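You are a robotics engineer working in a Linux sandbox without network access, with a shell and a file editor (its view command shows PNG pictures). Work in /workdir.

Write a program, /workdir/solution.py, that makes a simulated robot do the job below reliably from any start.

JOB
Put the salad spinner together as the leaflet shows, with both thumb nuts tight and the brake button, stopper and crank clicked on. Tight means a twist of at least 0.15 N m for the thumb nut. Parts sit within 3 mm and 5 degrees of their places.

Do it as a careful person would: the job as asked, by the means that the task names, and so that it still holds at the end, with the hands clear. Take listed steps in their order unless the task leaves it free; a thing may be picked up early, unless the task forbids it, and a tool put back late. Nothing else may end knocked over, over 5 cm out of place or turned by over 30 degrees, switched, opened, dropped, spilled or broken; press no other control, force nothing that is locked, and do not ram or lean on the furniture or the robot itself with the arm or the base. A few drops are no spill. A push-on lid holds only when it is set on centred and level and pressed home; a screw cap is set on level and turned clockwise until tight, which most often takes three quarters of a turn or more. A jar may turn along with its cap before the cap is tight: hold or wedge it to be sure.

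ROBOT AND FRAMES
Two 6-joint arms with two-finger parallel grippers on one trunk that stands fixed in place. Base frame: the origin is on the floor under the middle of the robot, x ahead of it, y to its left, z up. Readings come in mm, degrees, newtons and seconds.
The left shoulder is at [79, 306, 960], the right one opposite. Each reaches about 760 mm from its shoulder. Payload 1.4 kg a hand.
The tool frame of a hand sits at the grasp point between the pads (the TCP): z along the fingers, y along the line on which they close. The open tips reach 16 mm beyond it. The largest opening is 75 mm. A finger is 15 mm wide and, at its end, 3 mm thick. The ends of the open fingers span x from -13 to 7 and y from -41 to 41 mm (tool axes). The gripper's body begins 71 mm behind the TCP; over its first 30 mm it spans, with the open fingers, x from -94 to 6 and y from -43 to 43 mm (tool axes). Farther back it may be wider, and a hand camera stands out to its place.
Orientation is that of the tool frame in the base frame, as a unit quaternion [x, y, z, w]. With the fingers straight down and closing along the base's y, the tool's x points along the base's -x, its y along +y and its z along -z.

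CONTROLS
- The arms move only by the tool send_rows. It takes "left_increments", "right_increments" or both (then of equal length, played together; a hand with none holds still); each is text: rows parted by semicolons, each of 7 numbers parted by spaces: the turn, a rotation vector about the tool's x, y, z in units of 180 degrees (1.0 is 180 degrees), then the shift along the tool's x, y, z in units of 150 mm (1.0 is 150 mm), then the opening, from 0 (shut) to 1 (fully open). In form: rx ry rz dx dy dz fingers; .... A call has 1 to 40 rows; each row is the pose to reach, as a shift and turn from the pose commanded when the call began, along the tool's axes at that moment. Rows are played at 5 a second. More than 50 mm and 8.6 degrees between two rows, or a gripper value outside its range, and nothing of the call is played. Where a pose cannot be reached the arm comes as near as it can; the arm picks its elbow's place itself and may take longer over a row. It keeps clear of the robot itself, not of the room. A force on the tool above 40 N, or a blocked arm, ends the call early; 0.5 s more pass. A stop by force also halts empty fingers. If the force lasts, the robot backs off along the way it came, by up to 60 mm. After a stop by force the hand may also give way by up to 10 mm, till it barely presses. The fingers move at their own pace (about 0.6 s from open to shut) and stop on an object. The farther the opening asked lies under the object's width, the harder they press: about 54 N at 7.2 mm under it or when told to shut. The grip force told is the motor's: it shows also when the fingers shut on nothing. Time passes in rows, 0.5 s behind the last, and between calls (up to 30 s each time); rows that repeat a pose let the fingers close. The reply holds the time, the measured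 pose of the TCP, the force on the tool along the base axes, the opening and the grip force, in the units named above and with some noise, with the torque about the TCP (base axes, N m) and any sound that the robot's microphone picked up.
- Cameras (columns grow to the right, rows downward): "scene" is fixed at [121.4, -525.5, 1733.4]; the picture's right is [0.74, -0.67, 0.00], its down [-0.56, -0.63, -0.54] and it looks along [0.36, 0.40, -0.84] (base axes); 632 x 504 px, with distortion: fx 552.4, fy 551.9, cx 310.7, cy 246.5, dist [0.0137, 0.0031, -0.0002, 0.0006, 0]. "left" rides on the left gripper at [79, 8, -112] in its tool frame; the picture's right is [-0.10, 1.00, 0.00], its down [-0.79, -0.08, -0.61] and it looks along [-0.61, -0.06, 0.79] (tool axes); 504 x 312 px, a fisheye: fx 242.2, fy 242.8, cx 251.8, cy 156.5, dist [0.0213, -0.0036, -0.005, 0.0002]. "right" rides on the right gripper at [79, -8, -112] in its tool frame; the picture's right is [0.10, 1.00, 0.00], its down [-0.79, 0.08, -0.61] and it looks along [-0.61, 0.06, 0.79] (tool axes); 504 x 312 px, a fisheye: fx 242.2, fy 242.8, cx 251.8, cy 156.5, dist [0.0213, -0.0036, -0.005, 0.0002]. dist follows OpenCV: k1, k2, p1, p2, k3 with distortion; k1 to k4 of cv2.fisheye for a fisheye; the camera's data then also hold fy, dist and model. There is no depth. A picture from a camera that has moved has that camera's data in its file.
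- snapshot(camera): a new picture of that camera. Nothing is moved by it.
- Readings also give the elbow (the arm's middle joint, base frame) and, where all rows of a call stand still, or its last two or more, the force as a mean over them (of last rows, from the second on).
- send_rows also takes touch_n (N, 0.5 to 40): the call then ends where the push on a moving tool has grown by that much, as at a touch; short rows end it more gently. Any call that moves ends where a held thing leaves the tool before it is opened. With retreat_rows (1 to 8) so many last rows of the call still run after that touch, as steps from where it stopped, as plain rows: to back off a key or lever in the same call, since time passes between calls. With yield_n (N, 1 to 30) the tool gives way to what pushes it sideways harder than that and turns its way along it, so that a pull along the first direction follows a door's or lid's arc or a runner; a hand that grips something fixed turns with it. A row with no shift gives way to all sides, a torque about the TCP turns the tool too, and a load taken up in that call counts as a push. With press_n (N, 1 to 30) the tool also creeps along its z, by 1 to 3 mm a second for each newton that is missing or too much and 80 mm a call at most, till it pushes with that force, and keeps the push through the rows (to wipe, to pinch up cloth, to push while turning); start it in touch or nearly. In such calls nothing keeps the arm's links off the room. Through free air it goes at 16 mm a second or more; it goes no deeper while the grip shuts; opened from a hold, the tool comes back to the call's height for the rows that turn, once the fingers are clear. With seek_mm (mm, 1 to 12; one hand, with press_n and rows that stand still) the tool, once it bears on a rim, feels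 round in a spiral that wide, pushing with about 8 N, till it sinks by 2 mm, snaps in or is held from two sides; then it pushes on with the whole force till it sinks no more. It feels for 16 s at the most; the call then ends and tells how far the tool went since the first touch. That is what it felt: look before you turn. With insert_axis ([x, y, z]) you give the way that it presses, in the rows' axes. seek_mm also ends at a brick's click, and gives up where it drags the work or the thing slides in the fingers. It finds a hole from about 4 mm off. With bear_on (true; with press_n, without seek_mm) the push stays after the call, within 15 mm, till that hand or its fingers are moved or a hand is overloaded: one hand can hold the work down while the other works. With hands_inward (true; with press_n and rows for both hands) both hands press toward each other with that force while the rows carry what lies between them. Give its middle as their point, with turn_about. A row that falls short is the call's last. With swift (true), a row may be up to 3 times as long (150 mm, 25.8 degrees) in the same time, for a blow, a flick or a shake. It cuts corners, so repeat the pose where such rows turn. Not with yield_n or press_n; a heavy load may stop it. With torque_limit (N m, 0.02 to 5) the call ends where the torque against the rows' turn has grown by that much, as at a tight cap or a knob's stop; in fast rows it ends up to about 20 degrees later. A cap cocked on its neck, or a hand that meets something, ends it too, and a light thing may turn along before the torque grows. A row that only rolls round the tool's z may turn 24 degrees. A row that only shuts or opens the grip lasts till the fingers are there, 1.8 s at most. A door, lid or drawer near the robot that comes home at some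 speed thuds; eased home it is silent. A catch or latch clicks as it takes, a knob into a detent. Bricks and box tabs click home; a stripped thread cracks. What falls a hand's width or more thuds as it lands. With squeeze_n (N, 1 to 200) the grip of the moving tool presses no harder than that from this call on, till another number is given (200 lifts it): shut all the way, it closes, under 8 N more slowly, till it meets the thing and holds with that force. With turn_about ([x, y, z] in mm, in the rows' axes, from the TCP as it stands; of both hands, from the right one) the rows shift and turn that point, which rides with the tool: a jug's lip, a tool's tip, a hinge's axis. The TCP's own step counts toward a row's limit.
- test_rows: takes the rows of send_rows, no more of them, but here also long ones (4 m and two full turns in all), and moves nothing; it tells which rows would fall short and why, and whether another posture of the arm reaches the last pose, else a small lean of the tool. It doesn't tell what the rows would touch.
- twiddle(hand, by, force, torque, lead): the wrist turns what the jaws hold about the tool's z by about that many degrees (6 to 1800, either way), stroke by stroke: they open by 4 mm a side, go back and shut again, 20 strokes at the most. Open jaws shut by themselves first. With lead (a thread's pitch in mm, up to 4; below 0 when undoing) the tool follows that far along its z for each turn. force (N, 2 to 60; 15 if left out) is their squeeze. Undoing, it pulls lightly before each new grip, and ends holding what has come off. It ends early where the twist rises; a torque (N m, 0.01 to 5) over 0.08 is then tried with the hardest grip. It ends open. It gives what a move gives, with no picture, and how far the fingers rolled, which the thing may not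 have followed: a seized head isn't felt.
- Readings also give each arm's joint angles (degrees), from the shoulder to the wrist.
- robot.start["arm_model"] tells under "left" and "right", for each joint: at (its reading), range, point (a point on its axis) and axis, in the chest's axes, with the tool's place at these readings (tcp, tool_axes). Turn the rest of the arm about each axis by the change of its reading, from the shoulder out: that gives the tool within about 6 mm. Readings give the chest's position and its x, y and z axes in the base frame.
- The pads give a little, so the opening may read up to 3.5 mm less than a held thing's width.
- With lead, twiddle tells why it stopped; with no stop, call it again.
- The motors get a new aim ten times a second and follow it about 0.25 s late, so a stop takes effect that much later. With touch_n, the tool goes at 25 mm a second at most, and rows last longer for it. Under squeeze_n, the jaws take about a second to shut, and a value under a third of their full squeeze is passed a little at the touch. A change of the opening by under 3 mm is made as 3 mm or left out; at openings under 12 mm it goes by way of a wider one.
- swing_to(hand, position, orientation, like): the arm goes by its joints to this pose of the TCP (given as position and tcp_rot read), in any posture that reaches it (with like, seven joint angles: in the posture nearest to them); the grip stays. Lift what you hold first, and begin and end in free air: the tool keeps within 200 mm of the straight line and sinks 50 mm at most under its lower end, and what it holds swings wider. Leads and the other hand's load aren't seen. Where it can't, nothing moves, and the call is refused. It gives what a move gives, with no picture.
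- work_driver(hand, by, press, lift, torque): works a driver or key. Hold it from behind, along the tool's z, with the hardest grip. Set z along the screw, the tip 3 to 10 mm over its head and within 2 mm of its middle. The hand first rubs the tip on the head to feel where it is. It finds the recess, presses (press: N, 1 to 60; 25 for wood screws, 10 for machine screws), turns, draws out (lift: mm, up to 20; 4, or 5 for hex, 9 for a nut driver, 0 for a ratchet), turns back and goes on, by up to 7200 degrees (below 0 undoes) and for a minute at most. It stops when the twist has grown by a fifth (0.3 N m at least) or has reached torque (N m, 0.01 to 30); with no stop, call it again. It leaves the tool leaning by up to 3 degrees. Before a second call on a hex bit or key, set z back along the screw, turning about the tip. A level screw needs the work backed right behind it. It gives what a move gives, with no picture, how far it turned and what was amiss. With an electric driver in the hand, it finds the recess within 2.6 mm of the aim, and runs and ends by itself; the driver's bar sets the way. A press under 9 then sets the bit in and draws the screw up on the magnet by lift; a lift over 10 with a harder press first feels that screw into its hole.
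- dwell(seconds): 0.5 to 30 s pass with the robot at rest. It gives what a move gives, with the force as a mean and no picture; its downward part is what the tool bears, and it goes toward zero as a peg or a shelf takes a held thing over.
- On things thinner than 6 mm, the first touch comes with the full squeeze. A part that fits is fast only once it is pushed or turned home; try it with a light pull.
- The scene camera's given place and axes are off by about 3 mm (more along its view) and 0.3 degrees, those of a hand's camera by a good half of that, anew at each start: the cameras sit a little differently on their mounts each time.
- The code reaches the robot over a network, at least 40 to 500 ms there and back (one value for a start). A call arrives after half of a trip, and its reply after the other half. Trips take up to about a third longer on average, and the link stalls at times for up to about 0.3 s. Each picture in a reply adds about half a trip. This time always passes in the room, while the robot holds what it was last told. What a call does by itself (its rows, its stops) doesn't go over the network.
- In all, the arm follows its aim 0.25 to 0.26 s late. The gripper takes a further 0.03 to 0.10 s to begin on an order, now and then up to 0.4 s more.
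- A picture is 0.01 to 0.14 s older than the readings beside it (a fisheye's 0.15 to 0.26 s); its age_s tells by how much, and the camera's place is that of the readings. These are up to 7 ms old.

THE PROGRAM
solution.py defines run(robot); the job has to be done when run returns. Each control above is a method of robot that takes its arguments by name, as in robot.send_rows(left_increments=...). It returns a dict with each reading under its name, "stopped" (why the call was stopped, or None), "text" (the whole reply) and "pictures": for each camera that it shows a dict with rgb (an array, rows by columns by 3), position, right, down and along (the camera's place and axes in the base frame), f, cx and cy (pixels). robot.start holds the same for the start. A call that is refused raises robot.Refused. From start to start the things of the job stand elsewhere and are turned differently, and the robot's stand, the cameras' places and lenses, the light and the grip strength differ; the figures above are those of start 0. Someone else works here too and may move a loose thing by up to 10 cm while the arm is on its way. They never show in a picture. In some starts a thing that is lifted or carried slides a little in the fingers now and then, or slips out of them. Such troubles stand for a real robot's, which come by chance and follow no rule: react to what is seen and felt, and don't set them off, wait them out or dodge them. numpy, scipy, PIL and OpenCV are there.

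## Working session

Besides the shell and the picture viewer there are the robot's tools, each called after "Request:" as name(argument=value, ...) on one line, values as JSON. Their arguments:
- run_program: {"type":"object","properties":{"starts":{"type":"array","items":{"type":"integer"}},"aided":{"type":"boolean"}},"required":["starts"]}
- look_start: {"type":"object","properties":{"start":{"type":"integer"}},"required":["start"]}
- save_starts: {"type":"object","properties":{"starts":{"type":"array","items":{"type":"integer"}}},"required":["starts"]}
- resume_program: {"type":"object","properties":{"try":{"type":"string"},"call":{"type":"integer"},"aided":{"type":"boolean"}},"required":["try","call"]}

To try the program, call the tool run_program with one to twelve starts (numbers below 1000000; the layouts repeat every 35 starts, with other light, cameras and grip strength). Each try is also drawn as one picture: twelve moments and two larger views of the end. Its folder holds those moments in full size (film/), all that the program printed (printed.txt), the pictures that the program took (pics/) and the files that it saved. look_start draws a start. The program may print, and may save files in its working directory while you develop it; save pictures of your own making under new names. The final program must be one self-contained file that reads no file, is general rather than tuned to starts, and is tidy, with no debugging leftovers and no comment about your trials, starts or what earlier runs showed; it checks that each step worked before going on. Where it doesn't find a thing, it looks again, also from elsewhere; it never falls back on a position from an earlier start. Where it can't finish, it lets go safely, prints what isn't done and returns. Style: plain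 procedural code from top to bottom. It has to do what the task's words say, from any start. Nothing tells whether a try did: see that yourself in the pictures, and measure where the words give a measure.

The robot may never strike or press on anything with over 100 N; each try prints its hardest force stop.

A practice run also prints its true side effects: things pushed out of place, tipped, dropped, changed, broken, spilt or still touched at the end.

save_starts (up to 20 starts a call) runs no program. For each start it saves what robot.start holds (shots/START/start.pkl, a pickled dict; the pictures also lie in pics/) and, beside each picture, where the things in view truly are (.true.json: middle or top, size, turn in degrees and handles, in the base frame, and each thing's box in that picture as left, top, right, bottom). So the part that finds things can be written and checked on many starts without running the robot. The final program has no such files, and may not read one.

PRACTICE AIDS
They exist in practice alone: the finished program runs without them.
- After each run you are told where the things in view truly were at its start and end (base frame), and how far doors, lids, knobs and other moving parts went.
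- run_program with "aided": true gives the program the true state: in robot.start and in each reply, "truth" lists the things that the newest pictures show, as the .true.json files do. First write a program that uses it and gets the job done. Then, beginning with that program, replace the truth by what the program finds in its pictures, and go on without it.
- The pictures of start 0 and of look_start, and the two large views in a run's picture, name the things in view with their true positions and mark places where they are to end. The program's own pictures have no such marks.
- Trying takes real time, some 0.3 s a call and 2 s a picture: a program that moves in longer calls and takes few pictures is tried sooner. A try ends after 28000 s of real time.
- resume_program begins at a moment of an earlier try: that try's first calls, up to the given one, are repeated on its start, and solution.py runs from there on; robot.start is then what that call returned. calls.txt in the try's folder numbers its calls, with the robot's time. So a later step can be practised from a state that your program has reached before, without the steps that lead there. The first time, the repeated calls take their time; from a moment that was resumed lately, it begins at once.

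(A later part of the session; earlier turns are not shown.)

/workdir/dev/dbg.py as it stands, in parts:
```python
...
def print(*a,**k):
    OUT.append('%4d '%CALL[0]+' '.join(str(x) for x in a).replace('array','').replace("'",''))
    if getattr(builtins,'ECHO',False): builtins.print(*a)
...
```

View /tmp/a.png

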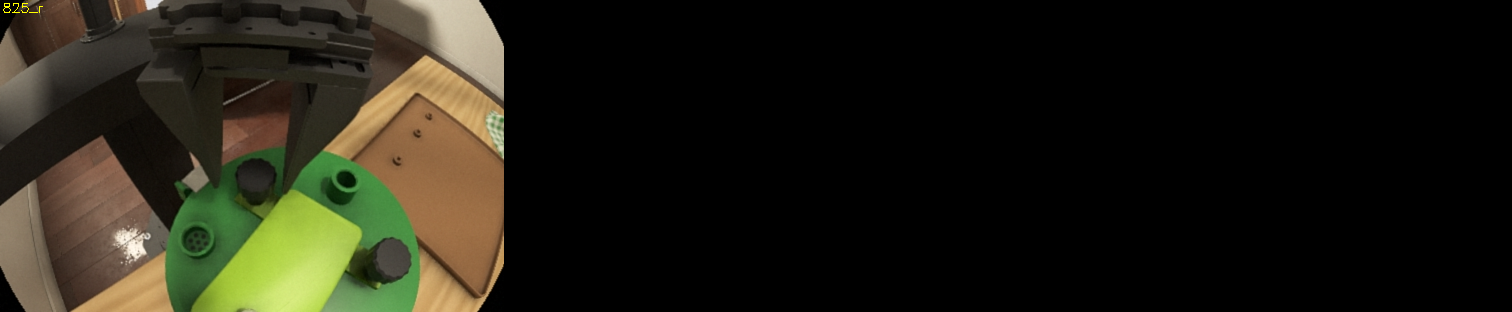

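```bash
cd /workdir/dev; cat > t60.py <<'E'
import sys,pickle,glob,numpy as np
d=glob.glob('/workdir/runs/'+sys.argv[1])[0]; L=pickle.load(open(d+'/log.pkl','rb')); names=sys.argv[2].split(','); last={}
for i,c in enumerate(L):
    r=c['reply']
    if r.get('pictures'):
        for t in r.get('truth',[]):
            if t['name'] in names and 'centre' in t:
                v=np.r_[t['centre'],t.get('yaw') or 0]
                if t['name'] not in last or np.abs(v-last[t['name']]).max()>float(sys.argv[3]):
                    print(i,r['time'],t['name'],t['centre'],t.get('yaw'),t.get('tilt')); last[t['name']]=v
E
python3 t60.py 039_start76 "spinner lid" 2.5; cat > pc.py <<'E'
import sys,pickle,glob,cv2,numpy as np
d=glob.glob('/workdir/runs/'+sys.argv[1])[0]; L=pickle.load(open(d+'/log.pkl','rb')); I=[]; cols=int(sys.argv[3]) if len(sys.argv)>3 else 3
first=L[0].get('first',0)
for k in eval(sys.argv[2]):
    for n,p in L[k-first]['reply']['pictures'].items():
        im=cv2.resize(p['rgb'],(504,312))[::-1,::-1,::-1].copy(); cv2.putText(im,'%d %s'%(k,n),(2,12),0,.45,(0,255,255)); I.append(im)
while len(I)%cols: I.append(I[0]*0)
cv2.imwrite('/tmp/a.png',np.vstack([np.hstack(I[i:i+cols]) for i in range(0,len(I),cols)]))
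E
python3 pc.py 039_start76 "[773,788,798,800,802,823]" 3
```

```text
0 0.0 spinner lid [566.0, -237.0, 758.0] -84.0 0Traceback (most recent call last):
  File "/workdir/dev/t60.py", line 10, in <module>
    print(i,r['time'],t['name'],t['centre'],t.get('yaw'),t.get('tilt')); last[t['name']]=v
            ~^^^^^^^^
KeyError: 'time'
```

View /tmp/a.png

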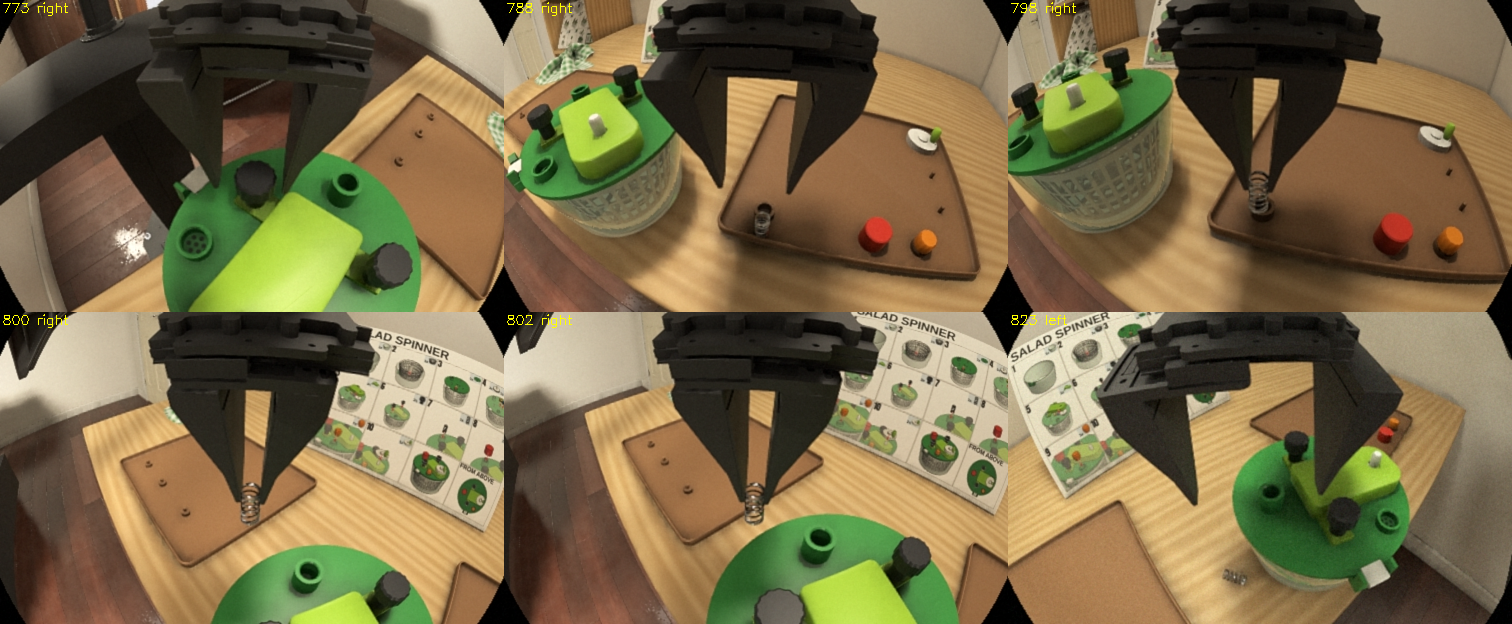

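```bash
cd /workdir/dev; sed -i "s/r\['time'\]/r.get('time')/" t60.py; python3 t60.py 039_start76 "spinner lid" 2.5 | tail -42; sed -n 1,200p v.py
```

```text
0 0.0 spinner lid [566.0, -237.0, 758.0] -84.0 0
109 None spinner lid [556.0, -239.0, 785.0] -85.0 3
111 None spinner lid [413.0, 7.0, 871.0] -69.0 2
113 None spinner lid [417.0, 6.0, 860.0] -70.0 1
133 None spinner lid [418.0, 7.0, 838.0] -72.0 0
433 None spinner lid [417.0, 9.0, 838.0] -69.0 0
556 None spinner lid [416.0, 12.0, 838.0] -72.0 0
623 None spinner lid [414.0, 9.0, 838.0] -73.0 0
669 None spinner lid [412.0, 7.0, 838.0] -76.0 0
743 None spinner lid [411.0, 4.0, 838.0] -79.0 0
788 None spinner lid [397.0, -27.0, 838.0] -114.0 0
868 None spinner lid [370.0, -40.0, 838.0] -85.0 0
910 None spinner lid [424.0, -109.0, 849.0] -72.0 58
912 None spinner lid [437.0, -130.0, 837.0] -83.0 69
936 None spinner lid [424.0, -115.0, 827.0] -110.0 77
938 None spinner lid [397.0, -107.0, 831.0] -122.0 75
940 None spinner lid [270.0, -252.0, 29.0] 81.0 179


# ---------------------------------------------------------------- looking

def camera_mount(side):
    u, _, vt = np.linalg.svd([[side * 0.0975, -0.7868, -0.6094], [0.9952, side * 0.077, side * 0.06], [0, -0.6123, 0.7906]])
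    return pose([79.0, -7.9 * side, -112.3], u @ vt)


MOUNT = {"left": camera_mount(-1), "right": camera_mount(1)}


def true_mount(hand, errors=None):
    return nudged(np.eye(4), (ARMS[hand]["errors"] if errors is None else errors)[6:12]) @ MOUNT[hand]


def pose_view(view):
    """Sets the view's camera and the gripper in front of it by what is known of the arm's errors."""
    hand = view["side"]
    view["tool"] = true_tool(hand, view["joints"])
    view["camera"] = view["tool"] @ true_mount(hand)
    tool = inverse(true_mount(hand))
    view["hand"] = [(FINGERS[s], tool @ pose([0, s * view["gap"] / 2, 0])) for s in (-1, 1)] + [(PALM, tool)]
    return view


def look(robot, hand):
    picture = robot.snapshot(camera=hand)["pictures"][hand]
    joints = solve_joints(hand, camera_pose(picture) @ inverse(MOUNT[hand]))
    return pose_view({"picture": picture, "image": balanced(picture["rgb"]), "side": hand, "gap": finger_gap(hand),
                      "joints": read_joints(hand) if np.isnan(joints).any() else joints})


def pixel_lines(view):
    """For each pixel: its sight line in the base's axes, and whether the gripper leaves it free."""
    if "free" not in view:
        height, width = view["image"].shape[:2]
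        view["lines"] = sight_lines(view["picture"], np.stack(np.meshgrid(np.arange(width), np.arange(height)), -1))
        coarse = view["lines"][1::3, 1::3]
        hidden = (first_hits(view["hand"], coarse.reshape(-1, 3))[2] >= 0).reshape(coarse.shape[:2])
        hidden = cv2.resize(ndimage.binary_dilation(hidden).astype(np.uint8), (width, height), interpolation=cv2.INTER_NEAREST)
        view["free"] = (hidden == 0) & (view["lines"][..., 2] > 0.5)
    return view["lines"] @ view["camera"][:3, :3].T, view["free"]


def colour_map(view, colour):
    if colour not in view:
        values = grey_specks(view["image"]) if colour == "wire" else likeness(colour, cv2.GaussianBlur(view["image"], (0, 0), 0.8))
        view[colour] = values.astype(np.float32)
    return view[colour]


def map_at(view, values, points):
    """A map of the picture, read at points of the room; zero outside the picture."""
    pixels = project(view["picture"], apply(inverse(view["camera"]), points))
    return ndimage.map_coordinates(values, [pixels[..., 1], pixels[..., 0]], order=1)


def patches(view, colour, height):
    """Patches of a colour: where each would lie at that height, and its area as the camera faces it."""
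    lines, free = pixel_lines(view)
    mask = (colour_map(view, colour) > 0.5) & free & (lines[..., 2] < -0.3)
    labels, count = ndimage.label(mask)
    reach = (height - view["camera"][2, 3]) / lines[mask][:, 2]
    points, areas = view["camera"][:3, 3] + reach[:, None] * lines[mask], (reach / view["picture"]["f"]) ** 2
    total = np.bincount(labels[mask], areas, count + 1)[1:]
    middles = np.column_stack([np.bincount(labels[mask], areas * points[:, k], count + 1)[1:] for k in range(3)])
    return list(zip(middles / np.maximum(total, 1e-9)[:, None], total))


def hiding(view, name):
    """The other things that may hide the named one, with their poses in the camera's axes."""
    eye, held = inverse(view["camera"]), ARMS[view["side"]]["held"]
    inside = name in THINGS and "bowl" in THINGS and apart(THINGS[name], THINGS["bowl"]) < 80
    others = [(FORK if other == "bowl" and inside else PARTS[other]["bulk"], eye @ T) for other, T in THINGS.items()
              if other != name]
    return others + ([(PARTS[held["name"]]["bulk"], eye @ view["tool"] @ held["place"])] if held else [])


def sighting(view, name, guess, spread, reaches=(10, 6, 3, 2, 2)):
    """Fits one thing near a guess: its pose, the covariance of that, and how well the picture bears it out."""
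    eye = inverse(view["camera"])
    x, covariance, quality, key = fit(view, PARTS[name]["solids"], lambda x: eye @ nudged(guess, x), spread, reaches, hiding(view, name))
    if len(key) >= 12 and key.mean() < 0.35:
        quality = 0.0
    if name == "bowl" and key.sum() < 8:
        x[5] = 0.0
    return {"pose": nudged(guess, x), "covariance": covariance, "quality": quality, "key": key, "view": view, "name": name}


def leeway(view, name, shift):
    """How far a fit may take a thing from its guess."""
    if not ARMS[view["side"]]["calibrated"]:
        return [25, 25, 20, 5, 5, 12 if PARTS[name]["marker"] else 0.01]
    return [shift, shift] + ([4.0, 1.0, 1.0] if name in LARGE else [0.01] * 3) + [8 if PARTS[name]["marker"] else 0.01]


def turned_guesses(view, name, point):
    """The likeliest poses of a thing whose patch of colour lies at point."""
    model = PARTS[name]
    if not model["marker"]:
        return [pose(point - model["seed"])]
    colour, spots = model["marker"]
    slack = np.linspace(-16, 16, 9) * (name in LARGE) * (0.5 if name == "bowl" and ARMS[view["side"]]["calibrated"] else 1)
    shifts = np.array([(x, y, 0) for x in slack for y in slack])
    turns = np.arange(0, 360, 4)
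    points = np.array([(spots - model["seed"]) @ rot("z", turn).T for turn in turns])[:, None] + shifts[None, :, None] + point
    scores = map_at(view, colour_map(view, colour), points).mean(2)
    beside = round(600 / np.linalg.norm(spots - model["seed"], axis=1).mean())
    scores -= 0.4 * (np.roll(scores, beside, 0) + np.roll(scores, -beside, 0))
    scores *= 1 - np.linalg.norm(shifts, axis=1) / 80
    best = scores.max(1)
    peaks = np.flatnonzero((best == ndimage.maximum_filter1d(best, 11, mode="wrap")) & (best > max(0.3, 0.6 * best.max())))
    return [pose(point + shifts[scores[k].argmax()], rot("z", turns[k])) @ pose(-model["seed"])
            for k in sorted(peaks, key=lambda k: -best[k])[:3]]


def stands_free(name, point):
    """Whether a thing could stand at point: on the table or a tray, and not where another thing is."""
    others = [other for other in THINGS if other != name and not (name in ASSEMBLY and other in ASSEMBLY)]
    return (170 < point[0] < 800 and (not GROUND or name in LARGE or ground_at("known", point))
            and all(math.dist(point[:2], apply(THINGS[other], PARTS[other]["seed"])[:2]) > PARTS[other]["radius"] for other in others))


def search_picture(view, name):
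    """All sightings of a thing that a picture offers, the best first."""
    model, eye, found = PARTS[name], view["camera"][:3, 3], []
    levels = [THINGS[name][2, 3]] * 2 if name in ASSEMBLY[1:] else model["levels"]
    for point, area in patches(view, model["colour"], levels[0] + model["seed"][2]):
        if GROUND and not ground_at("tray", point):
            point = point + (point - eye) * (levels[1] - levels[0]) / (point - eye)[2]
        if 0.35 < area / model["area"] < 2.0 and math.dist(point, eye) < (560 if name in LARGE else 420) and stands_free(name, point):
            for guess in turned_guesses(view, name, point):
                seen = sighting(view, name, guess, leeway(view, name, 12), (20, 14, 9, 5, 3, 2, 2) if name in LARGE else (6, 4, 3, 2, 2))
                if seen["quality"] > 0.6 and (name != "bowl" or seen["key"].sum() >= max(12, 0.5 * len(seen["key"]))):
                    found.append(seen)
    return sorted(found, key=lambda seen: -seen["quality"])


def marker_shows(seen):
    if not PARTS[seen["name"]]["marker"] or seen["name"] in ASSEMBLY:
        return True
    colour, spots = PARTS[seen["name"]]["marker"]
    return map_at(seen["view"], colour_map(seen["view"], colour), apply(seen["pose"], spots)).mean() > 0.3


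def sight(view, name, shift=6.0):
    """A sighting of a thing: where it was, else anywhere in the picture. None where it doesn't show."""
    found = []
    if name in THINGS:
        reaches = (10, 6, 3, 2, 2) if ARMS[view["side"]]["calibrated"] else (20, 14, 9, 5, 3, 2, 2)
        found.append(sighting(view, name, THINGS[name], leeway(view, name, shift), reaches))
        if found[0]["quality"] > (0.65 if name in LARGE else 0.5) and marker_shows(found[0]):
            return found[0]
    found += search_picture(view, name)
    return max((seen for seen in found if seen["quality"] > 0.6), key=lambda seen: seen["quality"], default=None)


# ---------------------------------------------------------------- finding the arms' errors

def placed(seen, errors=None):
    """Where a sighting puts its thing, given the arm's errors."""
    hand = seen["view"]["side"]
    return true_tool(hand, seen["view"]["joints"], errors) @ true_mount(hand, errors) @ seen["in camera"]


def spells_of_rest(sightings, jump):
    """Groups the sightings of each thing; a new group begins where the thing seems to have been moved."""
    groups = []
    for name in sorted({seen["name"] for seen in sightings}):
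        last = None
        for seen in [seen for seen in sightings if seen["name"] == name]:
            point = placed(seen)[:2, 3]
            if last is None or np.linalg.norm(point - last) > jump:
                groups.append([])
            groups[-1].append(seen)
            last = point
    return groups


def calibrate(sightings):
    """Finds the errors of both arms from sightings of large things that stand level at known heights."""
    for jump, scale in ((math.inf, 8.0), (40.0, 5.0), (14.0, 3.0), (10.0, 3.0)):
        groups = spells_of_rest(sightings, jump)
        errors = np.r_[ARMS["left"]["errors"], ARMS["right"]["errors"], np.zeros(3 * len(groups))]
        firmness = np.r_[ERROR_SPREAD, ERROR_SPREAD, np.full(3 * len(groups), 100.0)] ** -2
        information, gradient = np.diag(firmness), firmness * errors
        for k, group in enumerate(groups):
            name, poses = group[0]["name"], [placed(seen) for seen in group]
            THINGS[name] = upright(pose(np.median([T[:3, 3] for T in poses], 0), np.median([T[:3, :3] for T in poses], 0)),
                                   PARTS[name]["levels"][0])
            for seen, T in zip(group, poses):
                hand, kept = seen["view"]["side"], 6 if PARTS[name]["marker"] else 5
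                noise = seen["covariance"] + np.diag([0.7, 0.7, 0.7, 0.15, 0.15, 0.15]) ** 2
                whiten = np.linalg.inv(np.linalg.cholesky(noise[:kept, :kept]))
                slopes, first = np.zeros((6, len(errors))), 0 if hand == "left" else 16
                slopes[:, first:first + 16] = np.column_stack(
                    [difference(placed(seen, ARMS[hand]["errors"] + 0.01 * unit), T) / 0.01 for unit in np.eye(16)])
                slopes[[0, 1, 5], 32 + 3 * k + np.arange(3)] = -1
                error, slopes = whiten @ difference(T, THINGS[name])[:kept], whiten @ slopes[:kept]
```

```bash
cd /workdir/runs/039_start76; grep -v "^ *[0-9]*     " out.txt | awk '$1>=827 && $1<=945' | cut -c1-170; cd /workdir/dev; cat > t61.py <<'E'
import glob,re,sys
for f in sorted(glob.glob('/workdir/runs/03[6-9]_*/out.txt')+glob.glob('/workdir/runs/0[4-9]*_*/out.txt')):
    if len(sys.argv)>1 and not re.search(sys.argv[1],f): continue
    L=open(f).read().split('\n'); cur=[]; free=[]
    for i,l in enumerate(L):
        if 'stroke' in l: free+=cur; cur=[]
        m=re.search(r'turn (\d+) M \[(.*?), (.*?), (.*?)\]',l)
        if m: cur.append(float(m.group(4)))
        if 'tight after' in l:
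            nb=next((x for x in L[i:] if 'base lid' in x),'')
            import numpy as np
            print(f.split('/')[-2],l.split()[-1],'free med %.2f max %.2f'%(np.median(free),max(free)),cur[-9:],re.sub(r'\s+',' ',nb[15:85])); free=[]; cur=[]
E
python3 t61.py
```

```text
 827   base lid None
 827   check spring left False q0.00 [0. 0. 0. 0. 0. 0.] R[-47.4 -21.9 -103.0 y-126 t90]
 827 trouble: the spring doesnt show in its place
 832   look spring left (q0.66, ([ -95.1, -182.9,  -94.7,    0. ,    0. ,  -26.8]), E[-115.0 -196.4 10.0 y0 t90])
 835   look spring right (q0.66, ([118.2, -69.4,  -0. ,  -0. ,   0. , -26.8]), E[3.2 -265.8 10.0 y0 t90])
 837   look spring right None
 839   look spring right (q0.76, ([ 0.9, -0.4,  0. ,  0. ,  0. , -0. ]), E[4.1 -266.2 10.0 y0 t90])
 839 plan spring right cost 1.1 grip [ 0.  0. 15.] q [ 15.  31.  23. -73.   4.   1.] [ 46.  46. -27. -38.   4.   0.] tilt 16
 841 trouble: the spring isnt where it was
 846   look spring right None
 848   look spring right (q0.63, ([-118.1,   -2.6,   -4. ,    0. ,   -0. ,  -26.8]), E[-114.0 -268.8 6.0 y0 t90])
 850   look spring right None
 852   look spring right None
 854   look spring right None
 866   candidate 1.07 [ 428. -191.  744.] E[3.6 -262.8 10.0 y0 t90]
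 868   look spring right None
 883   candidate 1.12 [294. 192. 744.] E[-130.0 120.0 10.0 y0 t90]
 885   look spring left None
 887 trouble: the spring wasnt found
 892   candidate 0.71 [ 427. -197.  744.] E[3.3 -269.2 10.0 y0 t90]
 894   look spring right None
 896   candidate 0.91 [332. -58. 740.] E[-92.1 -130.0 6.0 y0 t90]
 896   candidate 0.76 [ 431. -189.  744.] E[6.9 -261.1 10.0 y0 t90]
 898   look spring right None
 900   look spring right None
 908   candidate 0.86 [ 427. -191.  744.] E[3.0 -262.9 10.0 y0 t90]
 910   look spring right None
 912   candidate 1.14 [ 299. -531.  740.] E[-124.9 -602.8 6.0 y0 t90]
 914   look spring right (q0.82, ([316.7, 129. ,   4. ,  -0. ,   0. ,   0. ]), E[191.8 -473.8 10.0 y0 t90])
 929 trouble: the spring wasnt found
 934   candidate 1.12 [ 425. -145.  740.] E[0.9 -216.7 6.0 y0 t90]
 934   candidate 0.76 [ 397. -119.  740.] E[-27.0 -191.5 6.0 y0 t90]
 936   look spring right (q0.82, ([175.1,  47.7,   0. ,  -0. ,   0. ,   0. ]), E[175.9 -169.0 6.0 y0 t90])
 938   look spring right (q0.61, ([-67. ,  50.2,  -0. ,  -0. ,  -0. ,   0. ]), E[-94.1 -141.3 6.0 y0 t90])
 939   !! None thud, thud
 940   candidate 1.17 [ 429. -186.  744.] E[5.4 -257.9 10.0 y0 t90]
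 942   look spring right None
 943   !! None thud
036_start11 2195.0 free med 0.04 max 0.09 [0.27, 0.29, 0.38]  (q0.83, ([ 0.2, -0.8, -1.6, 0.5, 0.2, -2.3]), E[-0.1 -0.5 2.0 y0 t0
036_start11 2215.0 free med 0.05 max 0.09 [0.16, 0.46, 0.54]  None
036_start31 2190.0 free med 0.05 max 0.11 [0.33, 0.43]  (q0.87, ([ 0.7, -0.1, 2.1, 0.4, 0.3, -0.7]), E[1.6 1.1 2.2 y-0 t0]
036_start31 2200.0 free med 0.05 max 0.10 [0.24, 0.26, 0.33, 0.41]  (q0.75, ([-1.6, -1.3, 2.5, 1.2, -0.6, 0.8]), E[0.4 0.9 3.1 y1 t0])
036_start33 2195.0 free med 0.05 max 0.10 [0.24, 0.28, 0.39]  (q0.86, ([ 0.4, -1. , -1.9, 0.5, 0.2, -0.9]), E[-0.4 -1.8 2.5 y0 t0
036_start33 2195.0 free med 0.05 max 0.11 [0.2, 0.27, 0.37]  (q0.84, ([ 0.1, 0.2, 0. , 0.6, 0.2, -0.9]), E[-0.4 -0.4 2.9 y0 t0
036_start9 2205.0 free med 0.06 max 0.10 [0.23, 0.26, 0.3, 0.31, 0.38]  (q0.90, ([ 0.3, -0.3, -0.8, 0.5, 0.3, -0.7]), E[-0.3 0.1 -0.1 y0 t0
036_start9 2190.0 free med 0.05 max 0.10 [0.25, 0.35]  (q0.91, ([ 0.9, -0.2, 0.2, 0.5, 0.2, -0.6]), E[-0.5 -0.7 -0.2 y-0 
038_start35 2195.0 free med 0.05 max 0.10 [0.29, 0.34, 0.42]  (q0.85, ([ 1.9, 1.5, 1.3, 0.5, -0.1, -0. ]), E[2.9 -0.2 -0.3 y0 t0
038_start35 2190.0 free med 0.05 max 0.14 [0.32, 0.41]  (q0.89, ([ 0.8, 1.9, -0.7, -0.2, 0.3, -1. ]), E[2.4 -0.7 -0.5 y-1 t
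038_start43 2195.0 free med 0.05 max 0.10 [0.26, 0.29, 0.37]  (q0.88, ([ 0.3, -0.2, -1.3, 0.8, 0. , -0.9]), E[0.7 -2.0 0.8 y0 t0]
038_start43 2195.0 free med 0.05 max 0.10 [0.25, 0.34, 0.41]  (q0.89, ([ 0.7, 2.2, -0.8, 0.2, 0.1, -1.1]), E[1.4 0.7 1.0 y-1 t0]
038_start48 2200.0 free med 0.05 max 0.11 [0.19, 0.23, 0.31, 0.36]  (q0.76, ([ 1.1, -1.7, -1.1, 0.1, -0.3, -0.7]), E[-0.3 -2.3 1.3 y0 t0
038_start48 2215.0 free med 0.04 max 0.09 [0.14, 0.42, 0.43]  (q0.85, ([ 0.7, -0.9, -1.3, 0.6, 0.1, -2.6]), E[-1.1 -1.7 1.1 y-0 t
038_start53 2200.0 free med 0.05 max 0.09 [0.2, 0.26, 0.33, 0.37]  (q0.84, ([ 0.3, -0.1, -0.4, 0.1, 0.3, -0.6]), E[-0.4 -0.7 0.3 y-0 t
038_start53 2215.0 free med 0.05 max 0.10 [0.17, 0.47, 0.56]  (q0.79, ([-6.1, 5.4, -0.5, 0. , 0.4, -8. ]), E[0.1 -0.3 -0.3 y0 t0
038_start57 2205.0 free med 0.05 max 0.09 [0.24, 0.31, 0.29, 0.33, 0.4]  (q0.93, ([ 1. , 0.5, -0.4, 0.3, -0. , -0.9]), E[1.0 1.1 0.3 y-0 t0]
038_start57 2190.0 free med 0.05 max 0.14 [0.32, 0.37]  (q0.86, ([ 1.7, 0.7, -0.7, -0.4, 0.2, -0.9]), E[1.9 1.7 0.2 y-1 t0]
039_start76 2190.0 free med 0.04 max 0.09 [0.28, 0.38]  (q0.86, ([-1.4, -2.2, 1.1, -0. , -0.2, -2.4]), E[1.4 -1.0 1.2 y0 t0]
039_start76 2240.0 free med 0.06 max 0.11 [0.15, 0.24, 0.31, 0.28, 0.27, 0.27, 0.28, 0.41]  None
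039_start89 2190.0 free med 0.04 max 0.13 [0.34, 0.38]  (q0.94, ([0.3, 0.7, 0.1, 0.7, 0.1, 0.4]), E[-0.3 0.1 1.0 y0 t0])
039_start89 2190.0 free med 0.05 max 0.11 [0.3, 0.38]  (q0.98, ([-2. , 0.6, -1. , 0. , 0.4, -1.9]), E[-0.2 -0.4 0.3 y0 t0
039_start99 2200.0 free med 0.05 max 0.11 [0.19, 0.3, 0.31, 0.36]  (q0.90, ([0.1, 0.8, 0.2, 0.4, 0.5, 0.3]), E[-1.6 1.2 1.4 y1 t0])
039_start99 2190.0 free med 0.05 max 0.10 [0.26, 0.37]  (q0.88, ([ 0.2, 0.4, -0.4, 0.4, 0.5, 0.3]), E[-0.8 0.7 1.3 y1 t0]
```

```bash
cd /workdir/dev; cat p.py f.py; sed -n 200,210p v.py
```

```text
# ---------------------------------------------------------------- the parts

TABLE, TRAY, PEG = 740.0, 744.0, 750.0
WELL, PORT, DRIVE, IDLER, STUDS = (-54.0, 0.0), (36.0, -56.1), (54.0, 0.0), (22.0, 0.0), ((-12.0, 46.0), (-12.0, -46.0))


def mark(radius, height, x=0.0, y=0.0):
    return solid("mark", circle(radius, x, y), height - 1, height, edges="m")


def part(solids, colour, seed, area, radius, levels=(TRAY, TABLE), marker=None, bulk=None):
    """A model, sought as a patch of colour of about that area around seed. Marker shows how it is turned.

    It takes up that radius around seed, and its origin lies at one of the levels: on a tray, or on the table.
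    """
    bulk = [piece for piece in solids if piece["edges"] != "m"] if bulk is None else bulk
    return {"solids": solids, "colour": colour, "seed": np.array(seed, float), "area": area, "radius": radius,
            "levels": levels, "marker": marker, "bulk": bulk}


FORK = [solid("green", rounded_box(-16.7, 16.7, -98.3, -85.5), 80.8, 90, edges="sk"),
        solid("green", rounded_box(9.4, 16.5, -98.5, -89.2), 90, 101, rounded_box(13, 16.6, -98.5, -89.2), "sk"),
        solid("green", rounded_box(-16.5, -9.4, -98.5, -89.2), 90, 101, rounded_box(-16.6, -13, -98.5, -89.2), "sk")]
BASKET_WALL = solid("white", circle(58.4), 0, 67, circle(72.4), "s")
PARTS = {
    "bowl": part([solid("green", circle(10.65), 5.8, 10, edges="s"), solid("green", circle(4), 10, 18, edges="s"),
                  mark(56.1, 1.1), mark(64.1, 1.9), mark(85.6, 90.7)] + FORK,
                 "green", (0, 0, 10), 360, 80, (TABLE, TABLE), ("green", [(x, -92, 88) for x in (-13, -5, 5, 13)]),
                 [solid("hand", circle(70), 0, 91, circle(87), "")] + FORK),
    "basket": part([BASKET_WALL], "white", (0, 0, 36), 11000, 65,
                   bulk=[BASKET_WALL, solid("white", circle(11), 60, 95, edges="")]),
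    "lid": part([solid("green", circle(87.6), -0.3, 0, edges="s"),
                 solid("white", rounded_box(-9.9, 9.9, -100.1, -83.2), -3.2, 1.1, edges="s"),
                 solid("green", circle(10.8, *WELL), 0, 17.1, edges="o"), mark(6.85, 17.1, *WELL),
                 solid("green", circle(11.35, *PORT), 0, 7.4, edges="o"), mark(8.3, 7.4, *PORT), mark(5, 0)]
                + [solid("steel", circle(2.7, *stud), 0, 15.2, edges="s") for stud in STUDS]
                + [solid("steel", circle(1.9, *pin), 0, 9.9, edges="s") for pin in (DRIVE, IDLER)],
                "green", (0, 0, 0), 17000, 95, (TRAY + 10.4, TABLE + 10.4),
                ("white", [(x, y, 1) for x in (-5, 0, 5) for y in (-96, -90)])),
    "drive gear": part([solid("white", circle(22.2), 0.3, 10, edges="to"), solid("white", circle(4.1), 10, 31.7, edges="s")],
                       "white", (0, 0, 8), 1500, 23, (PEG, TABLE)),
    "idler gear": part([solid("blue", circle(10.05), 0.1, 9.9), mark(2.88, 9.9)], "blue", (0, 0, 5), 340, 12, (PEG, TABLE)),
    "pinion": part([solid("yellow", circle(12.0), 0.3, 10), mark(4.1, 10)], "yellow", (0, 0, 5), 470, 13, (PEG, TABLE)),
    "cover": part([solid("lime", rounded_box(-25.8, 79.8, -27.8, 27.8, 5.8, 17.4), 1, 17.5, edges="s"),
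                   solid("lime", rounded_box(-21.9, -2.1, -56, 56), 1, 4.8, edges="s"), mark(4.87, 17.5, *DRIVE)]
                  + [mark(3.3, 4.8, *stud) for stud in STUDS],
                  "lime", (22, 0, 11), 6300, 45,
                  marker=("lime", [(72, 0, 17), (66, 20, 17), (66, -20, 17), (-6, 50, 5), (-18, 50, 5), (-6, -50, 5), (-18, -50, 5)])),
    "first nut": part([solid("black", circle(12.15), 17.8, 27.7, edges="s"), solid("black", circle(7.15), 1.3, 17.8, edges="s")],
                      "black", (0, 0, 19), 600, 20),
    "spring": part([solid("wire", circle(6.5), 0, 26, edges="s")], "wire", (0, 0, 13), 300, 7),
    "button": part([solid("red", circle(14.05), 0.8, 21.2)], "red", (0, 0, 11), 850, 15),
    "stopper": part([solid("orange", circle(10.7), 8, 19.9, edges="s")], "orange", (0, 0, 14), 440, 12),
    "crank": part([solid("white", circle(26.2), 1.2, 12), solid("lime", circle(6.2, 18, 0), 13.4, 34.9, edges="s")],
                  "white", (0, 0, 8), 1800, 27, marker=("lime", [(18, 0, 18), (18, 0, 25), (18, 0, 32)])),
}
PARTS["lid"]["bulk"][0] = solid("green", circle(87.6), -11, -4, edges="")
PARTS["second nut"] = PARTS["first nut"]
# With the basket in it, the clear bowl is known by the basket's wall.
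FILLED_BOWL = {"solids": [solid("white", circle(58.4), 10, 77, circle(72.4), "s"), mark(85.6, 90.7)] + FORK, "colour": "white",
               "seed": np.array([0.0, 0.0, 46.0]), "area": 11000, "bulk": PARTS["bowl"]["bulk"] + [solid("white", circle(11), 70, 105, edges="")]}
LARGE = ("bowl", "basket", "lid", "cover")

# Where each thing at rest was last seen, by name; the names of those that are put together; and maps of the table.
THINGS, ASSEMBLY, GROUND = {}, ["bowl"], {}
GRID = np.stack(np.meshgrid(np.arange(150, 850, 5.0), np.arange(-700, 700, 5.0), TABLE + 2, indexing="ij"), -1)[:, :, 0]


def ground_at(kind, point):
    cell = np.clip(np.round((point[:2] - GRID[0, 0, :2]) / 5).astype(int), 0, np.array(GRID.shape[:2]) - 1)
    return GROUND[kind][cell[0], cell[1]]


def upright(T, height=None):
    return pose(T[:3, 3] if height is None else np.r_[T[:2, 3], height], rot("z", bearing(T[:3, 0])))


def note_place(name, T):
    """Records where a thing stands. What is put together with it goes along."""
    T = upright(T)
    if name in THINGS and not PARTS[name]["marker"]:
        T = pose(T[:3, 3], THINGS[name][:3, :3])
    if name == "bowl" and name in THINGS and abs(difference(T, THINGS[name])[5]) < 4:
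        T = upright(pose(T[:3, 3], (T + THINGS[name])[:3, :3]))
    if name in ASSEMBLY and name in THINGS:
        change = T @ inverse(THINGS[name])
        THINGS.update({other: change @ THINGS[other] for other in ASSEMBLY})
    THINGS[name] = T


# ---------------------------------------------------------------- colours and edges

# Each colour is a stretch in the plane of log(red / green) and log(blue / green), from glossy to deep, and so wide.
COLOURS = {
    "green": ((-0.36, -0.34), (-1.3, -1.2), 0.16), "lime": ((-0.16, -0.6), (-0.3, -1.7), 0.13),
    "yellow": ((0.1, -0.72), (0.2, -1.9), 0.11), "orange": ((0.42, -0.76), (0.65, -1.6), 0.14),
    "red": ((0.75, -0.12), (1.7, -0.5), 0.2), "blue": ((-0.2, 0.25), (-1.0, 0.8), 0.14),
    "white": ((0.0, 0.0), (0.01, -0.04), 0.11), "black": ((0.0, 0.02), (0.05, -0.03), 0.11),
    "steel": ((0.0, 0.0), (0.01, -0.04), 0.11),
}


def balanced(rgb):
    """The picture with the gripper's grey made neutral and the bright areas brought to one level."""
    image = rgb.astype(np.float32)
    grey = image[272:304, 190:320].mean((0, 1)) + 20.0
    image *= grey.mean() / grey
    return image * (180.0 / max(60.0, float(np.percentile(image[:240, 30:474].max(2), 85))))


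def likeness(colour, rgb):
    """From 0 to 1: how much balanced pixels look like the colour."""
    logs = np.log(np.maximum(rgb, 0) + 8.0)
    start, end, width = (np.array(value) for value in COLOURS[colour])
    offset, way = np.stack([logs[..., 0] - logs[..., 1], logs[..., 2] - logs[..., 1]], -1) - start, end - start
    offset -= np.clip(offset @ way / (way @ way), 0, 1)[..., None] * way
    match = np.exp(-np.sum(offset ** 2, -1) / (2 * width ** 2))
    if colour == "white":
        match *= np.clip((rgb.max(-1) - 55.0) / 35.0, 0, 1)
    if colour == "black":
        match = np.maximum(match * np.clip((115.0 - rgb.max(-1)) / 35.0, 0, 1), np.clip((38.0 - rgb.max(-1)) / 12.0, 0, 1))
    return match


def grey_specks(image):
    """From 0 to 1: how much greyer a small spot is than the coloured ground around it; a dark spot counts for more."""
    logs = np.log(cv2.GaussianBlur(image, (0, 0), 0.6) + 8.0)
    tones = np.dstack([np.linalg.norm(logs[..., ::2] - logs[..., 1:2], axis=2), logs[..., 1] - 2])
    tint, light = (cv2.medianBlur(np.clip(70 * tones[..., k], 0, 255).astype(np.uint8), 41) / 70.0 for k in (0, 1))
    specks = np.clip((tint - tones[..., 0]) / np.maximum(tint, 0.3) * np.clip(2.2 + 12 * (light - tones[..., 1]), 2.2, 6), 0, 1)
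    for step, size in ((cv2.MORPH_CLOSE, 7), (cv2.MORPH_OPEN, 5)):
        specks = cv2.morphologyEx(specks, step, cv2.getStructuringElement(cv2.MORPH_ELLIPSE, (size, size)))
    return specks


def sample(image, pixels):
    pixels = pixels.astype(np.float32)
    return cv2.remap(image, pixels[..., 0], pixels[..., 1], cv2.INTER_CUBIC, borderMode=cv2.BORDER_REPLICATE)


def find_edges(image, edges, reach):
    """How far along its normal the picture's edge lies from each model edge point, and a weight for it."""
    steps = np.arange(-reach - 3.0, reach + 3.25, 0.5)
    profile = sample(image, edges["pixel"][:, None] + steps[:, None] * edges["normal"][:, None])
    slope = np.linalg.norm(profile[:, 7:-5] - profile[:, 5:-7], axis=2)
    before, after = (np.linalg.norm(profile[:, a:len(steps) - 12 + a] - profile[:, a - 2:len(steps) - 14 + a], axis=2) for a in (6, 8))
    steps = steps[6:-6]
    trust = np.ones_like(slope)
    for colour in set(edges["colour"][~edges["crease"]]):
        rows = (edges["colour"] == colour) & ~edges["crease"]
        match = likeness(colour, profile[rows])
        level = profile[rows].max(2)
        darker = np.clip(3.5 - 5 * level[:, 9:-3] / (level[:, 3:-9] + 1), 0, 1) * (colour == "green")
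        outside = np.minimum(match[:, 11:-1], match[:, 9:-3]) * (1 - darker)
        trust[rows] = np.clip(np.maximum(match[:, 1:-11], match[:, 3:-9]) - outside, 0, 1)
    trust[edges["crease"]] = np.abs(steps) <= (2.0 if reach <= 3 else -1.0)
    score = np.minimum(slope, 30.0) * trust * (slope >= before) * (slope > after) * (1 - 0.4 * np.abs(steps) / reach)
    rows, best = np.arange(len(score)), score.argmax(1)
    peak, low, high = slope[rows, best], before[rows, best], after[rows, best]
    offset = steps[best] + 0.25 * (high - low) / np.maximum(2 * peak - low - high, 1e-6)
    weight = np.clip((peak - 4.0) / 10.0, 0, 1) * np.clip(2 * trust[rows, best] - 0.4, 0, 1) * (score[rows, best] > 0)
    return np.where(weight > 0, offset, 0.0), weight


def find_wire(specks, edges, reach):
    """The same for a coil: its whole outline is shifted to where it best encloses a grey speck."""
    steps = np.arange(-reach, reach + 0.1, reach / 8)
    shifts = np.array([(x, y) for x in steps for y in steps])
    inner, outer = (np.mean([sample(specks, shifts[:, None] + edges["pixel"] + step * edges["normal"]) for step in band], 0)
                    for band in ((-0.5, -1.5, -2.5), (1.0, 2.0, 3.0)))
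    score = (inner - outer).mean(1)
    share = np.exp((score - score.max()) / 0.02)
    return edges["normal"] @ (share @ shifts / share.sum()), np.clip((inner - outer)[score.argmax()] * 1.5 - 0.2, 0, 1)


def fit(view, solids, place, spread, reaches, others):
    """Fits a model to the picture's edges.

    place(x) gives its pose in the camera's axes, and spread how far each x may lie from zero.
    Returns x, its covariance, from 0 to 1 how much of the model's edges was found, and which of its key edges were.
    """
    picture, spread = view["picture"], np.asarray(spread, float)
    x = np.zeros(len(spread))
    for reach in reaches:
        edges = visible_edges(picture, solids, place(x), others + view["hand"])
        if len(edges["pixel"]) < 8:
            return x, np.diag(spread ** 2), 0.0, np.zeros(0)
        wire = solids[0]["colour"] == "wire"
        offset, weights = find_wire(colour_map(view, "wire"), edges, reach) if wire else find_edges(view["image"], edges, reach)
        target = edges["pixel"] + offset[:, None] * edges["normal"]

        def misfit(x):
            return np.sum((project(picture, apply(place(x), edges["point"])) - target) * edges["normal"], 1)

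        error = misfit(x)
        slopes = np.column_stack([(misfit(x + 0.01 * unit) - error) / 0.01 for unit in np.eye(len(x))])
        step = np.zeros(len(x))
        for scale in (0.6, 0.35, 0.25, 0.25):
            trust = weights / (1 + ((error + slopes @ step) / (scale * reach)) ** 2) ** 2 / (0.3 * reach) ** 2
            information = slopes.T @ (slopes * trust[:, None]) + np.diag(spread ** -2)
            step = -np.linalg.solve(information, slopes.T @ (trust * error) + x / spread ** 2)
        x = x + step
    agree = (np.abs(misfit(x)) < 1.0) & (weights > 0.2)
    share = np.minimum(1.0, 20.0 / np.maximum(np.bincount(edges["source"][:, 0]), 1))[edges["source"][:, 0]]
    view["matches"] = [(edges, target, weights)]  #D
    key = np.array(["k" in piece["edges"] for piece in solids])[edges["source"][:, 0]]
    return x, np.linalg.inv(information), float(share @ agree / (share.sum() + 2)), agree[key]
                error, slopes = whiten @ difference(T, THINGS[name])[:kept], whiten @ slopes[:kept]
                seen["misfit"] = np.linalg.norm(error)
                trust = 1 / (1 + (seen["misfit"] / scale) ** 2)
                information, gradient = information + trust * slopes.T @ slopes, gradient + trust * slopes.T @ error
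        errors = errors - np.linalg.solve(information, gradient)
        ARMS["left"]["errors"], ARMS["right"]["errors"] = errors[:16], errors[16:32]
```

```bash
cd /workdir/dev; cat s.py sol.py bench.py; cat t56.py
```

```text
# ---------------------------------------------------------------- solid models

def circle(radius, x=0.0, y=0.0):
    angles = np.linspace(0, 2 * math.pi, 24 if radius < 8 else 36 if radius < 30 else 96, endpoint=False)
    return np.column_stack([x + radius * np.cos(angles), y + radius * np.sin(angles)])


def rounded_box(x0, x1, y0, y1, near=0.0, far=None):
    """A rectangle's outline, with the corners at x0 rounded by near and those at x1 by far."""
    far = near if far is None else far
    points = []
    for k, (x, y, radius) in enumerate([(x1, y1, far), (x0, y1, near), (x0, y0, near), (x1, y0, far)]):
        middle = np.array([x - radius * (1 if k in (0, 3) else -1), y - radius * (1 if k < 2 else -1)])
        for angle in np.radians(90 * k + np.linspace(0, 90, 7 if radius else 1)):
            points.append(middle + radius * np.array([math.cos(angle), math.sin(angle)]))
    return np.array(points)


def solid(colour, outline, bottom, top, upper_outline=None, edges="so"):
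    """An upright convex solid.

    Edges to fit: s its silhouette, t that without its foot, o the rim of its top, m a mere mark at its top;
    k if they are key to the thing's turn.
    """
    upper_outline = outline if upper_outline is None else upper_outline
    n = len(outline)
    low, high = np.c_[outline, np.full(n, bottom)], np.c_[upper_outline, np.full(n, top)]
    normals = np.vstack([np.cross(np.roll(low, -1, 0) - low, high - low), UP, -UP])
    normals /= np.linalg.norm(normals, axis=1, keepdims=True)
    offsets = np.r_[np.sum(normals[:n] * low, 1), top, -bottom]
    index = np.arange(n)
    starts, ends = np.vstack([high, low, low]), np.vstack([np.roll(high, -1, 0), np.roll(low, -1, 0), high])
    faces = np.vstack([np.c_[index, np.full(n, n)], np.c_[index, np.full(n, n + 1)], np.c_[index, np.roll(index, 1)]])
    counts = np.maximum(1, np.round(np.linalg.norm(ends - starts, axis=1) / 4.0)).astype(int)
    counts[n:2 * n] *= "t" not in edges
    edge = np.repeat(np.arange(3 * n), counts)
    share = np.concatenate([(np.arange(count) + 0.5) / count for count in counts])
    return {"colour": colour, "edges": edges, "normals": normals, "offsets": offsets,
            "corners": np.vstack([low, high]), "middle": high.mean(0) - UP * min(1.0, (top - bottom) / 2),
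            "points": starts[edge] + (ends - starts)[edge] * share[:, None], "along": (ends - starts)[edge],
            "faces": faces[edge], "on_rim": edge < n}


def screen(corners):
    """A convex piece of the gripper, which only hides things."""
    planes = ConvexHull(corners).equations
    return {"colour": "hand", "edges": "", "normals": planes[:, :3], "offsets": -planes[:, 3],
            "corners": np.array(corners, float)}


def finger_solids(side):
    tip = [(x, y, z) for x, y, z in [(7, -1, 18), (7, 3.5, 18), (-4, -1, 18), (-4, 3.5, 18),
                                     (9, -1, -4), (9, 7.5, -4), (-24, -1, -4), (-24, 5, -4)]]
    root = tip[4:] + [(10, 25, -53), (10, 25, -70), (10, -1, -70), (-94, -1, -70), (-94, 12, -70), (-50, -1, -28)]
    return [screen([(x, side * y, z) for x, y, z in piece]) for piece in (tip, root)]


FINGERS = {side: finger_solids(side) for side in (-1, 1)}
PALM = [screen([(x, y, z) for x in (-94, 10) for y in (-62, 62) for z in (-150, -63)])]


def first_hits(scene, lines):
    """For sight lines from the camera: the depth of the first solid met, its colour and its number."""
    depth, number = np.full(len(lines), np.inf), np.full(len(lines), -1)
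    colours = []
    for solids, T in scene:
        eye, local = inverse(T)[:3, 3], lines @ T[:3, :3]
        for piece in solids:
            colours.append(piece["colour"])
            if "m" in piece["edges"]:
                continue
            middle = piece["corners"].mean(0)
            reach = np.sum((piece["corners"] - middle) ** 2, 1).max()
            near = np.flatnonzero(np.sum((middle - eye) ** 2) - (local @ (middle - eye)) ** 2 < reach)
            slope = local[near] @ piece["normals"].T
            slope[slope == 0] = 1e-12
            crossing = (piece["offsets"] - piece["normals"] @ eye) / slope
            enter = np.where(slope < 0, crossing, 0).max(1, initial=0)
            leave = np.where(slope > 0, crossing, np.inf).min(1, initial=np.inf)
            hit = (enter < leave) & (enter < depth[near])
            depth[near[hit]], number[near[hit]] = enter[hit], len(colours) - 1
    return depth, np.array(colours + [""])[number], number


def visible_edges(picture, solids, T, others):
    """Sample points on the edges of a model that the camera sees; T and the others' poses are in its axes."""
    eye = inverse(T)[:3, 3]
    found = {"point": [], "out": [], "crease": [], "colour": [], "source": []}
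    for k, piece in enumerate(solids):
        if not piece["edges"]:
            continue
        facing = (piece["normals"] @ eye > piece["offsets"])[piece["faces"]]
        silhouette = (facing[:, 0] != facing[:, 1]) & bool({"s", "t"} & set(piece["edges"]))
        crease = piece["on_rim"] & facing[:, 1] & (("m" in piece["edges"]) | (facing[:, 0] & ("o" in piece["edges"])))
        chosen = np.flatnonzero(silhouette | crease)
        out = np.cross(piece["points"][chosen] - eye, piece["along"][chosen])
        middle = np.where(crease[chosen, None], piece["points"][piece["on_rim"]].mean(0), piece["middle"])
        out *= np.sign(np.sum(out * (piece["points"][chosen] - middle), 1))[:, None]
        found["point"].append(piece["points"][chosen])
        found["out"].append(out / np.maximum(np.linalg.norm(out, axis=1, keepdims=True), 1e-9))
        found["crease"].append(crease[chosen])
        found["colour"].append(np.full(len(chosen), piece["colour"], dtype="U8"))
        found["source"].append(np.c_[np.full(len(chosen), k), chosen])
    found = {key: np.concatenate(value) for key, value in found.items()}
    seen = apply(T, found["point"])
    distance = np.linalg.norm(seen, axis=1)
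    pixel = project(picture, seen)
    normal = project(picture, seen + 0.2 * found["out"] @ T[:3, :3].T) - pixel
    normal /= np.maximum(np.linalg.norm(normal, axis=1, keepdims=True), 1e-9)
    probes = np.concatenate([pixel + step * normal for step in (-2.0, -0.5, 0.5, 2.5)])
    depth, colour, number = (a.reshape(4, -1) for a in first_hits([(solids, T)] + others, sight_lines(picture, probes)))
    height, width = picture["rgb"].shape[:2]
    good = np.all((pixel > 3) & (pixel < (width - 4, height - 4)), 1) & (seen[:, 2] > 0.46 * distance)
    good &= (depth[2] > distance - 3) & ~np.any((colour == "hand") & (depth < distance + 12), 0)
    good &= found["crease"] | ((colour[1] == found["colour"]) & (colour[2] != found["colour"]) & (colour[3] != found["colour"]))
    good &= ~found["crease"] | ((depth[0] > distance - 6) & (depth[3] > distance - 6))
    found.update(pixel=pixel, normal=normal, behind=colour[3])
    return {key: value[good] for key, value in found.items()}
import os,sys
D=os.path.dirname(os.path.abspath(__file__))
import glob
for f in ['k.py','c.py','s.py','f.py','p.py','m.py','v.py','g.py','h.py']+sorted(os.path.basename(x) for x in glob.glob(D+'/j*.py'))+['dbg.py']:
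    exec(compile(open(D+'/'+f).read(),f,'exec'))
del print
for h in ('left','right'): ARMS[h]=new_arm({h+"_joint angles":[0]*7},h)
_s=open(D+'/lib.py').read(); exec(_s[_s.index('def draw'):_s.index('def rectify')])
builtins.REPLAY=True
class Replay:
    class Refused(Exception): pass
    def __init__(s,path,first=0):
        s.log=pickle.load(open(glob.glob('/workdir/runs/'+path)[0]+'/log.pkl','rb')); s.i=first; s.start=s.log[first]['reply']
    def __getattr__(s,n):
        def f(**k):
            s.i+=1
            if s.i>=len(s.log) or s.log[s.i]['name']!=n: raise EOFError('replay diverged at %d: %s'%(s.i,n))
            return s.log[s.i]['reply']
        return f
def reset():
    THINGS.clear()
    for h in ('left','right'): ARMS[h]=new_arm({h+"_joint angles":[0]*7},h)
def logged_views(log):
    """all views of a log, posed by the present calibration"""
    V=[]; gap={}
    for i,e in enumerate(log):
        for h in ARMS: gap[h]=e['reply'].get(h+'_finger_gap',gap.get(h))
        if e['name']=='snapshot':
            h=e['args']['camera']; p=e['reply']['pictures'][h]
            V.append(pose_view(dict(picture=p,image=balanced(p['rgb']),side=h,joints=solve_joints(h,camera_pose(p)@inverse(MOUNT[h])),gap=gap[h],call=i,truth=e['reply'].get('truth'))))
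    return V
def true_pose(robot,n):
    t=robot.truth[TRUE_NAMES[n]]; R=rot('z',t['yaw']); return pose(np.r_[t['centre'][:2],t['foot_top_z'][0]],R)@pose(-np.array(CENTRES.get(n,(0,0,0)),float))
def load_run(name):
    d=glob.glob('/workdir/runs/'+name+'*')[0]; L=pickle.load(open(d+'/log.pkl','rb'))
    S=next((e['note']['state'] for e in L if 'state' in e.get('note',{})),None); reset()
    if S is None: S=pickle.loads(zlib.decompress(base64.b64decode(eval(next(l for l in open(d+'/solution.py') if l.startswith('STATE='))[6:]))))
    for h in ARMS: ARMS[h].update(S['ARMS'][h])
    return L
def truth_pose(view,n):
    t=min((t for t in view['truth'] if t['name']==TRUE_NAMES.get(n,'thumb nut')),key=lambda t:np.linalg.norm(t['centre']-view['tool'][:3,3]),default=None)
    return t and pose(np.r_[t['centre'][:2],t['foot_top_z'][0]],rot('z',t['yaw']))@pose(-np.array(CENTRES.get(n,(0,0,0)),float))
from sol import *
def states(run):
    """views of a run, each with the program's state before it"""
    for d in sorted(glob.glob('/workdir/runs/'+run+'*')):
        try: L=load_run(d.split('/')[-1])
        except Exception: continue
        for v in logged_views(L):
            pre=L[v['call']].get('pre')
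            if pre is None or not ARMS['left']['calibrated']: continue
            THINGS.clear(); THINGS.update(copy.deepcopy(pre['THINGS'])); ASSEMBLY[:]=pre['ASSEMBLY']
            for h in ARMS: ARMS[h]['held']=None
            ARMS[v['side']]['held']=copy.deepcopy(pre['held']); ARMS[v['side']]['reply']={v['side']+'_finger_gap':v['gap']}
            TRUTH[0]=v['truth'] or []; v['stack']=pre['stack']; v['run']=d.split('/')[-1]; v['call']+=L[0].get('first',0)
            yield v
from bench import *
import sol; sol.print=lambda *a,**k:None
# general benchmark: python3 t56.py runs names 'patch code'
exec(sys.argv[3],sol.__dict__) if len(sys.argv)>3 else None
names=sys.argv[2].split(','); rows={}; ORIG=dict(PARTS['bowl']); rng=np.random.default_rng(0); n=0
for run in sys.argv[1].split(','):
  for v in states(run):
    PARTS['bowl'].update(ORIG)
    if 'basket' in ASSEMBLY and 'lid' not in ASSEMBLY: PARTS['bowl'].update(FILLED_BOWL); del THINGS['basket']; ASSEMBLY.remove('basket')
    if 'basket' not in THINGS and 'lid' not in ASSEMBLY and not any(a['held'] and a['held']['name']=='basket' for a in ARMS.values()): PARTS['bowl'].update(FILLED_BOWL)
    if 'tighten' in v['stack'] and v['call']%5: continue
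    for name in names:
        if name not in THINGS or (name=='bowl' and ('lid' in ASSEMBLY or (ARMS[v['side']]['held'] or {}).get('name')=='lid')) or (name in ASSEMBLY and name not in('bowl','lid')): continue
        r=true_of(name,THINGS[name][:3,3])
        if not r or apart(r[0],THINGS[name])>12: continue
        c3=apply(inverse(v['camera']),apply(r[0],PARTS[name]['seed'])); c=project(v['picture'],c3)
        if np.linalg.norm(c3)>(340 if name in LARGE else 260) or not(150<c[0]<350 and 30<c[1]<200): continue
        s=sol.sighting(v,name,THINGS[name],leeway(v,name,6))
        rows.setdefault(name,[]).append((s['quality'],*difference(s['pose'],r[0])[[0,1,2,5]],s['key'].mean() if len(s['key'])>11 else np.nan))
for k,r in rows.items():
    r=np.array(r); print(k.ljust(10),len(r),'q pct 2/10/50',np.percentile(r[:,0],[2,10,50]).round(2),'xy 50/90/99',np.percentile(np.hypot(r[:,1],r[:,2]),[50,90,99]).round(1),'z rms %.1f'%np.sqrt(np.mean(r[:,3]**2)),'yaw 50/90/99',np.percentile(np.abs(r[:,4]),[50,90,99]).round(1) if PARTS[k]['marker'] else '','key',np.nanpercentile(r[:,5],[5,25,50]).round(2) if k=='bowl' else '')
```

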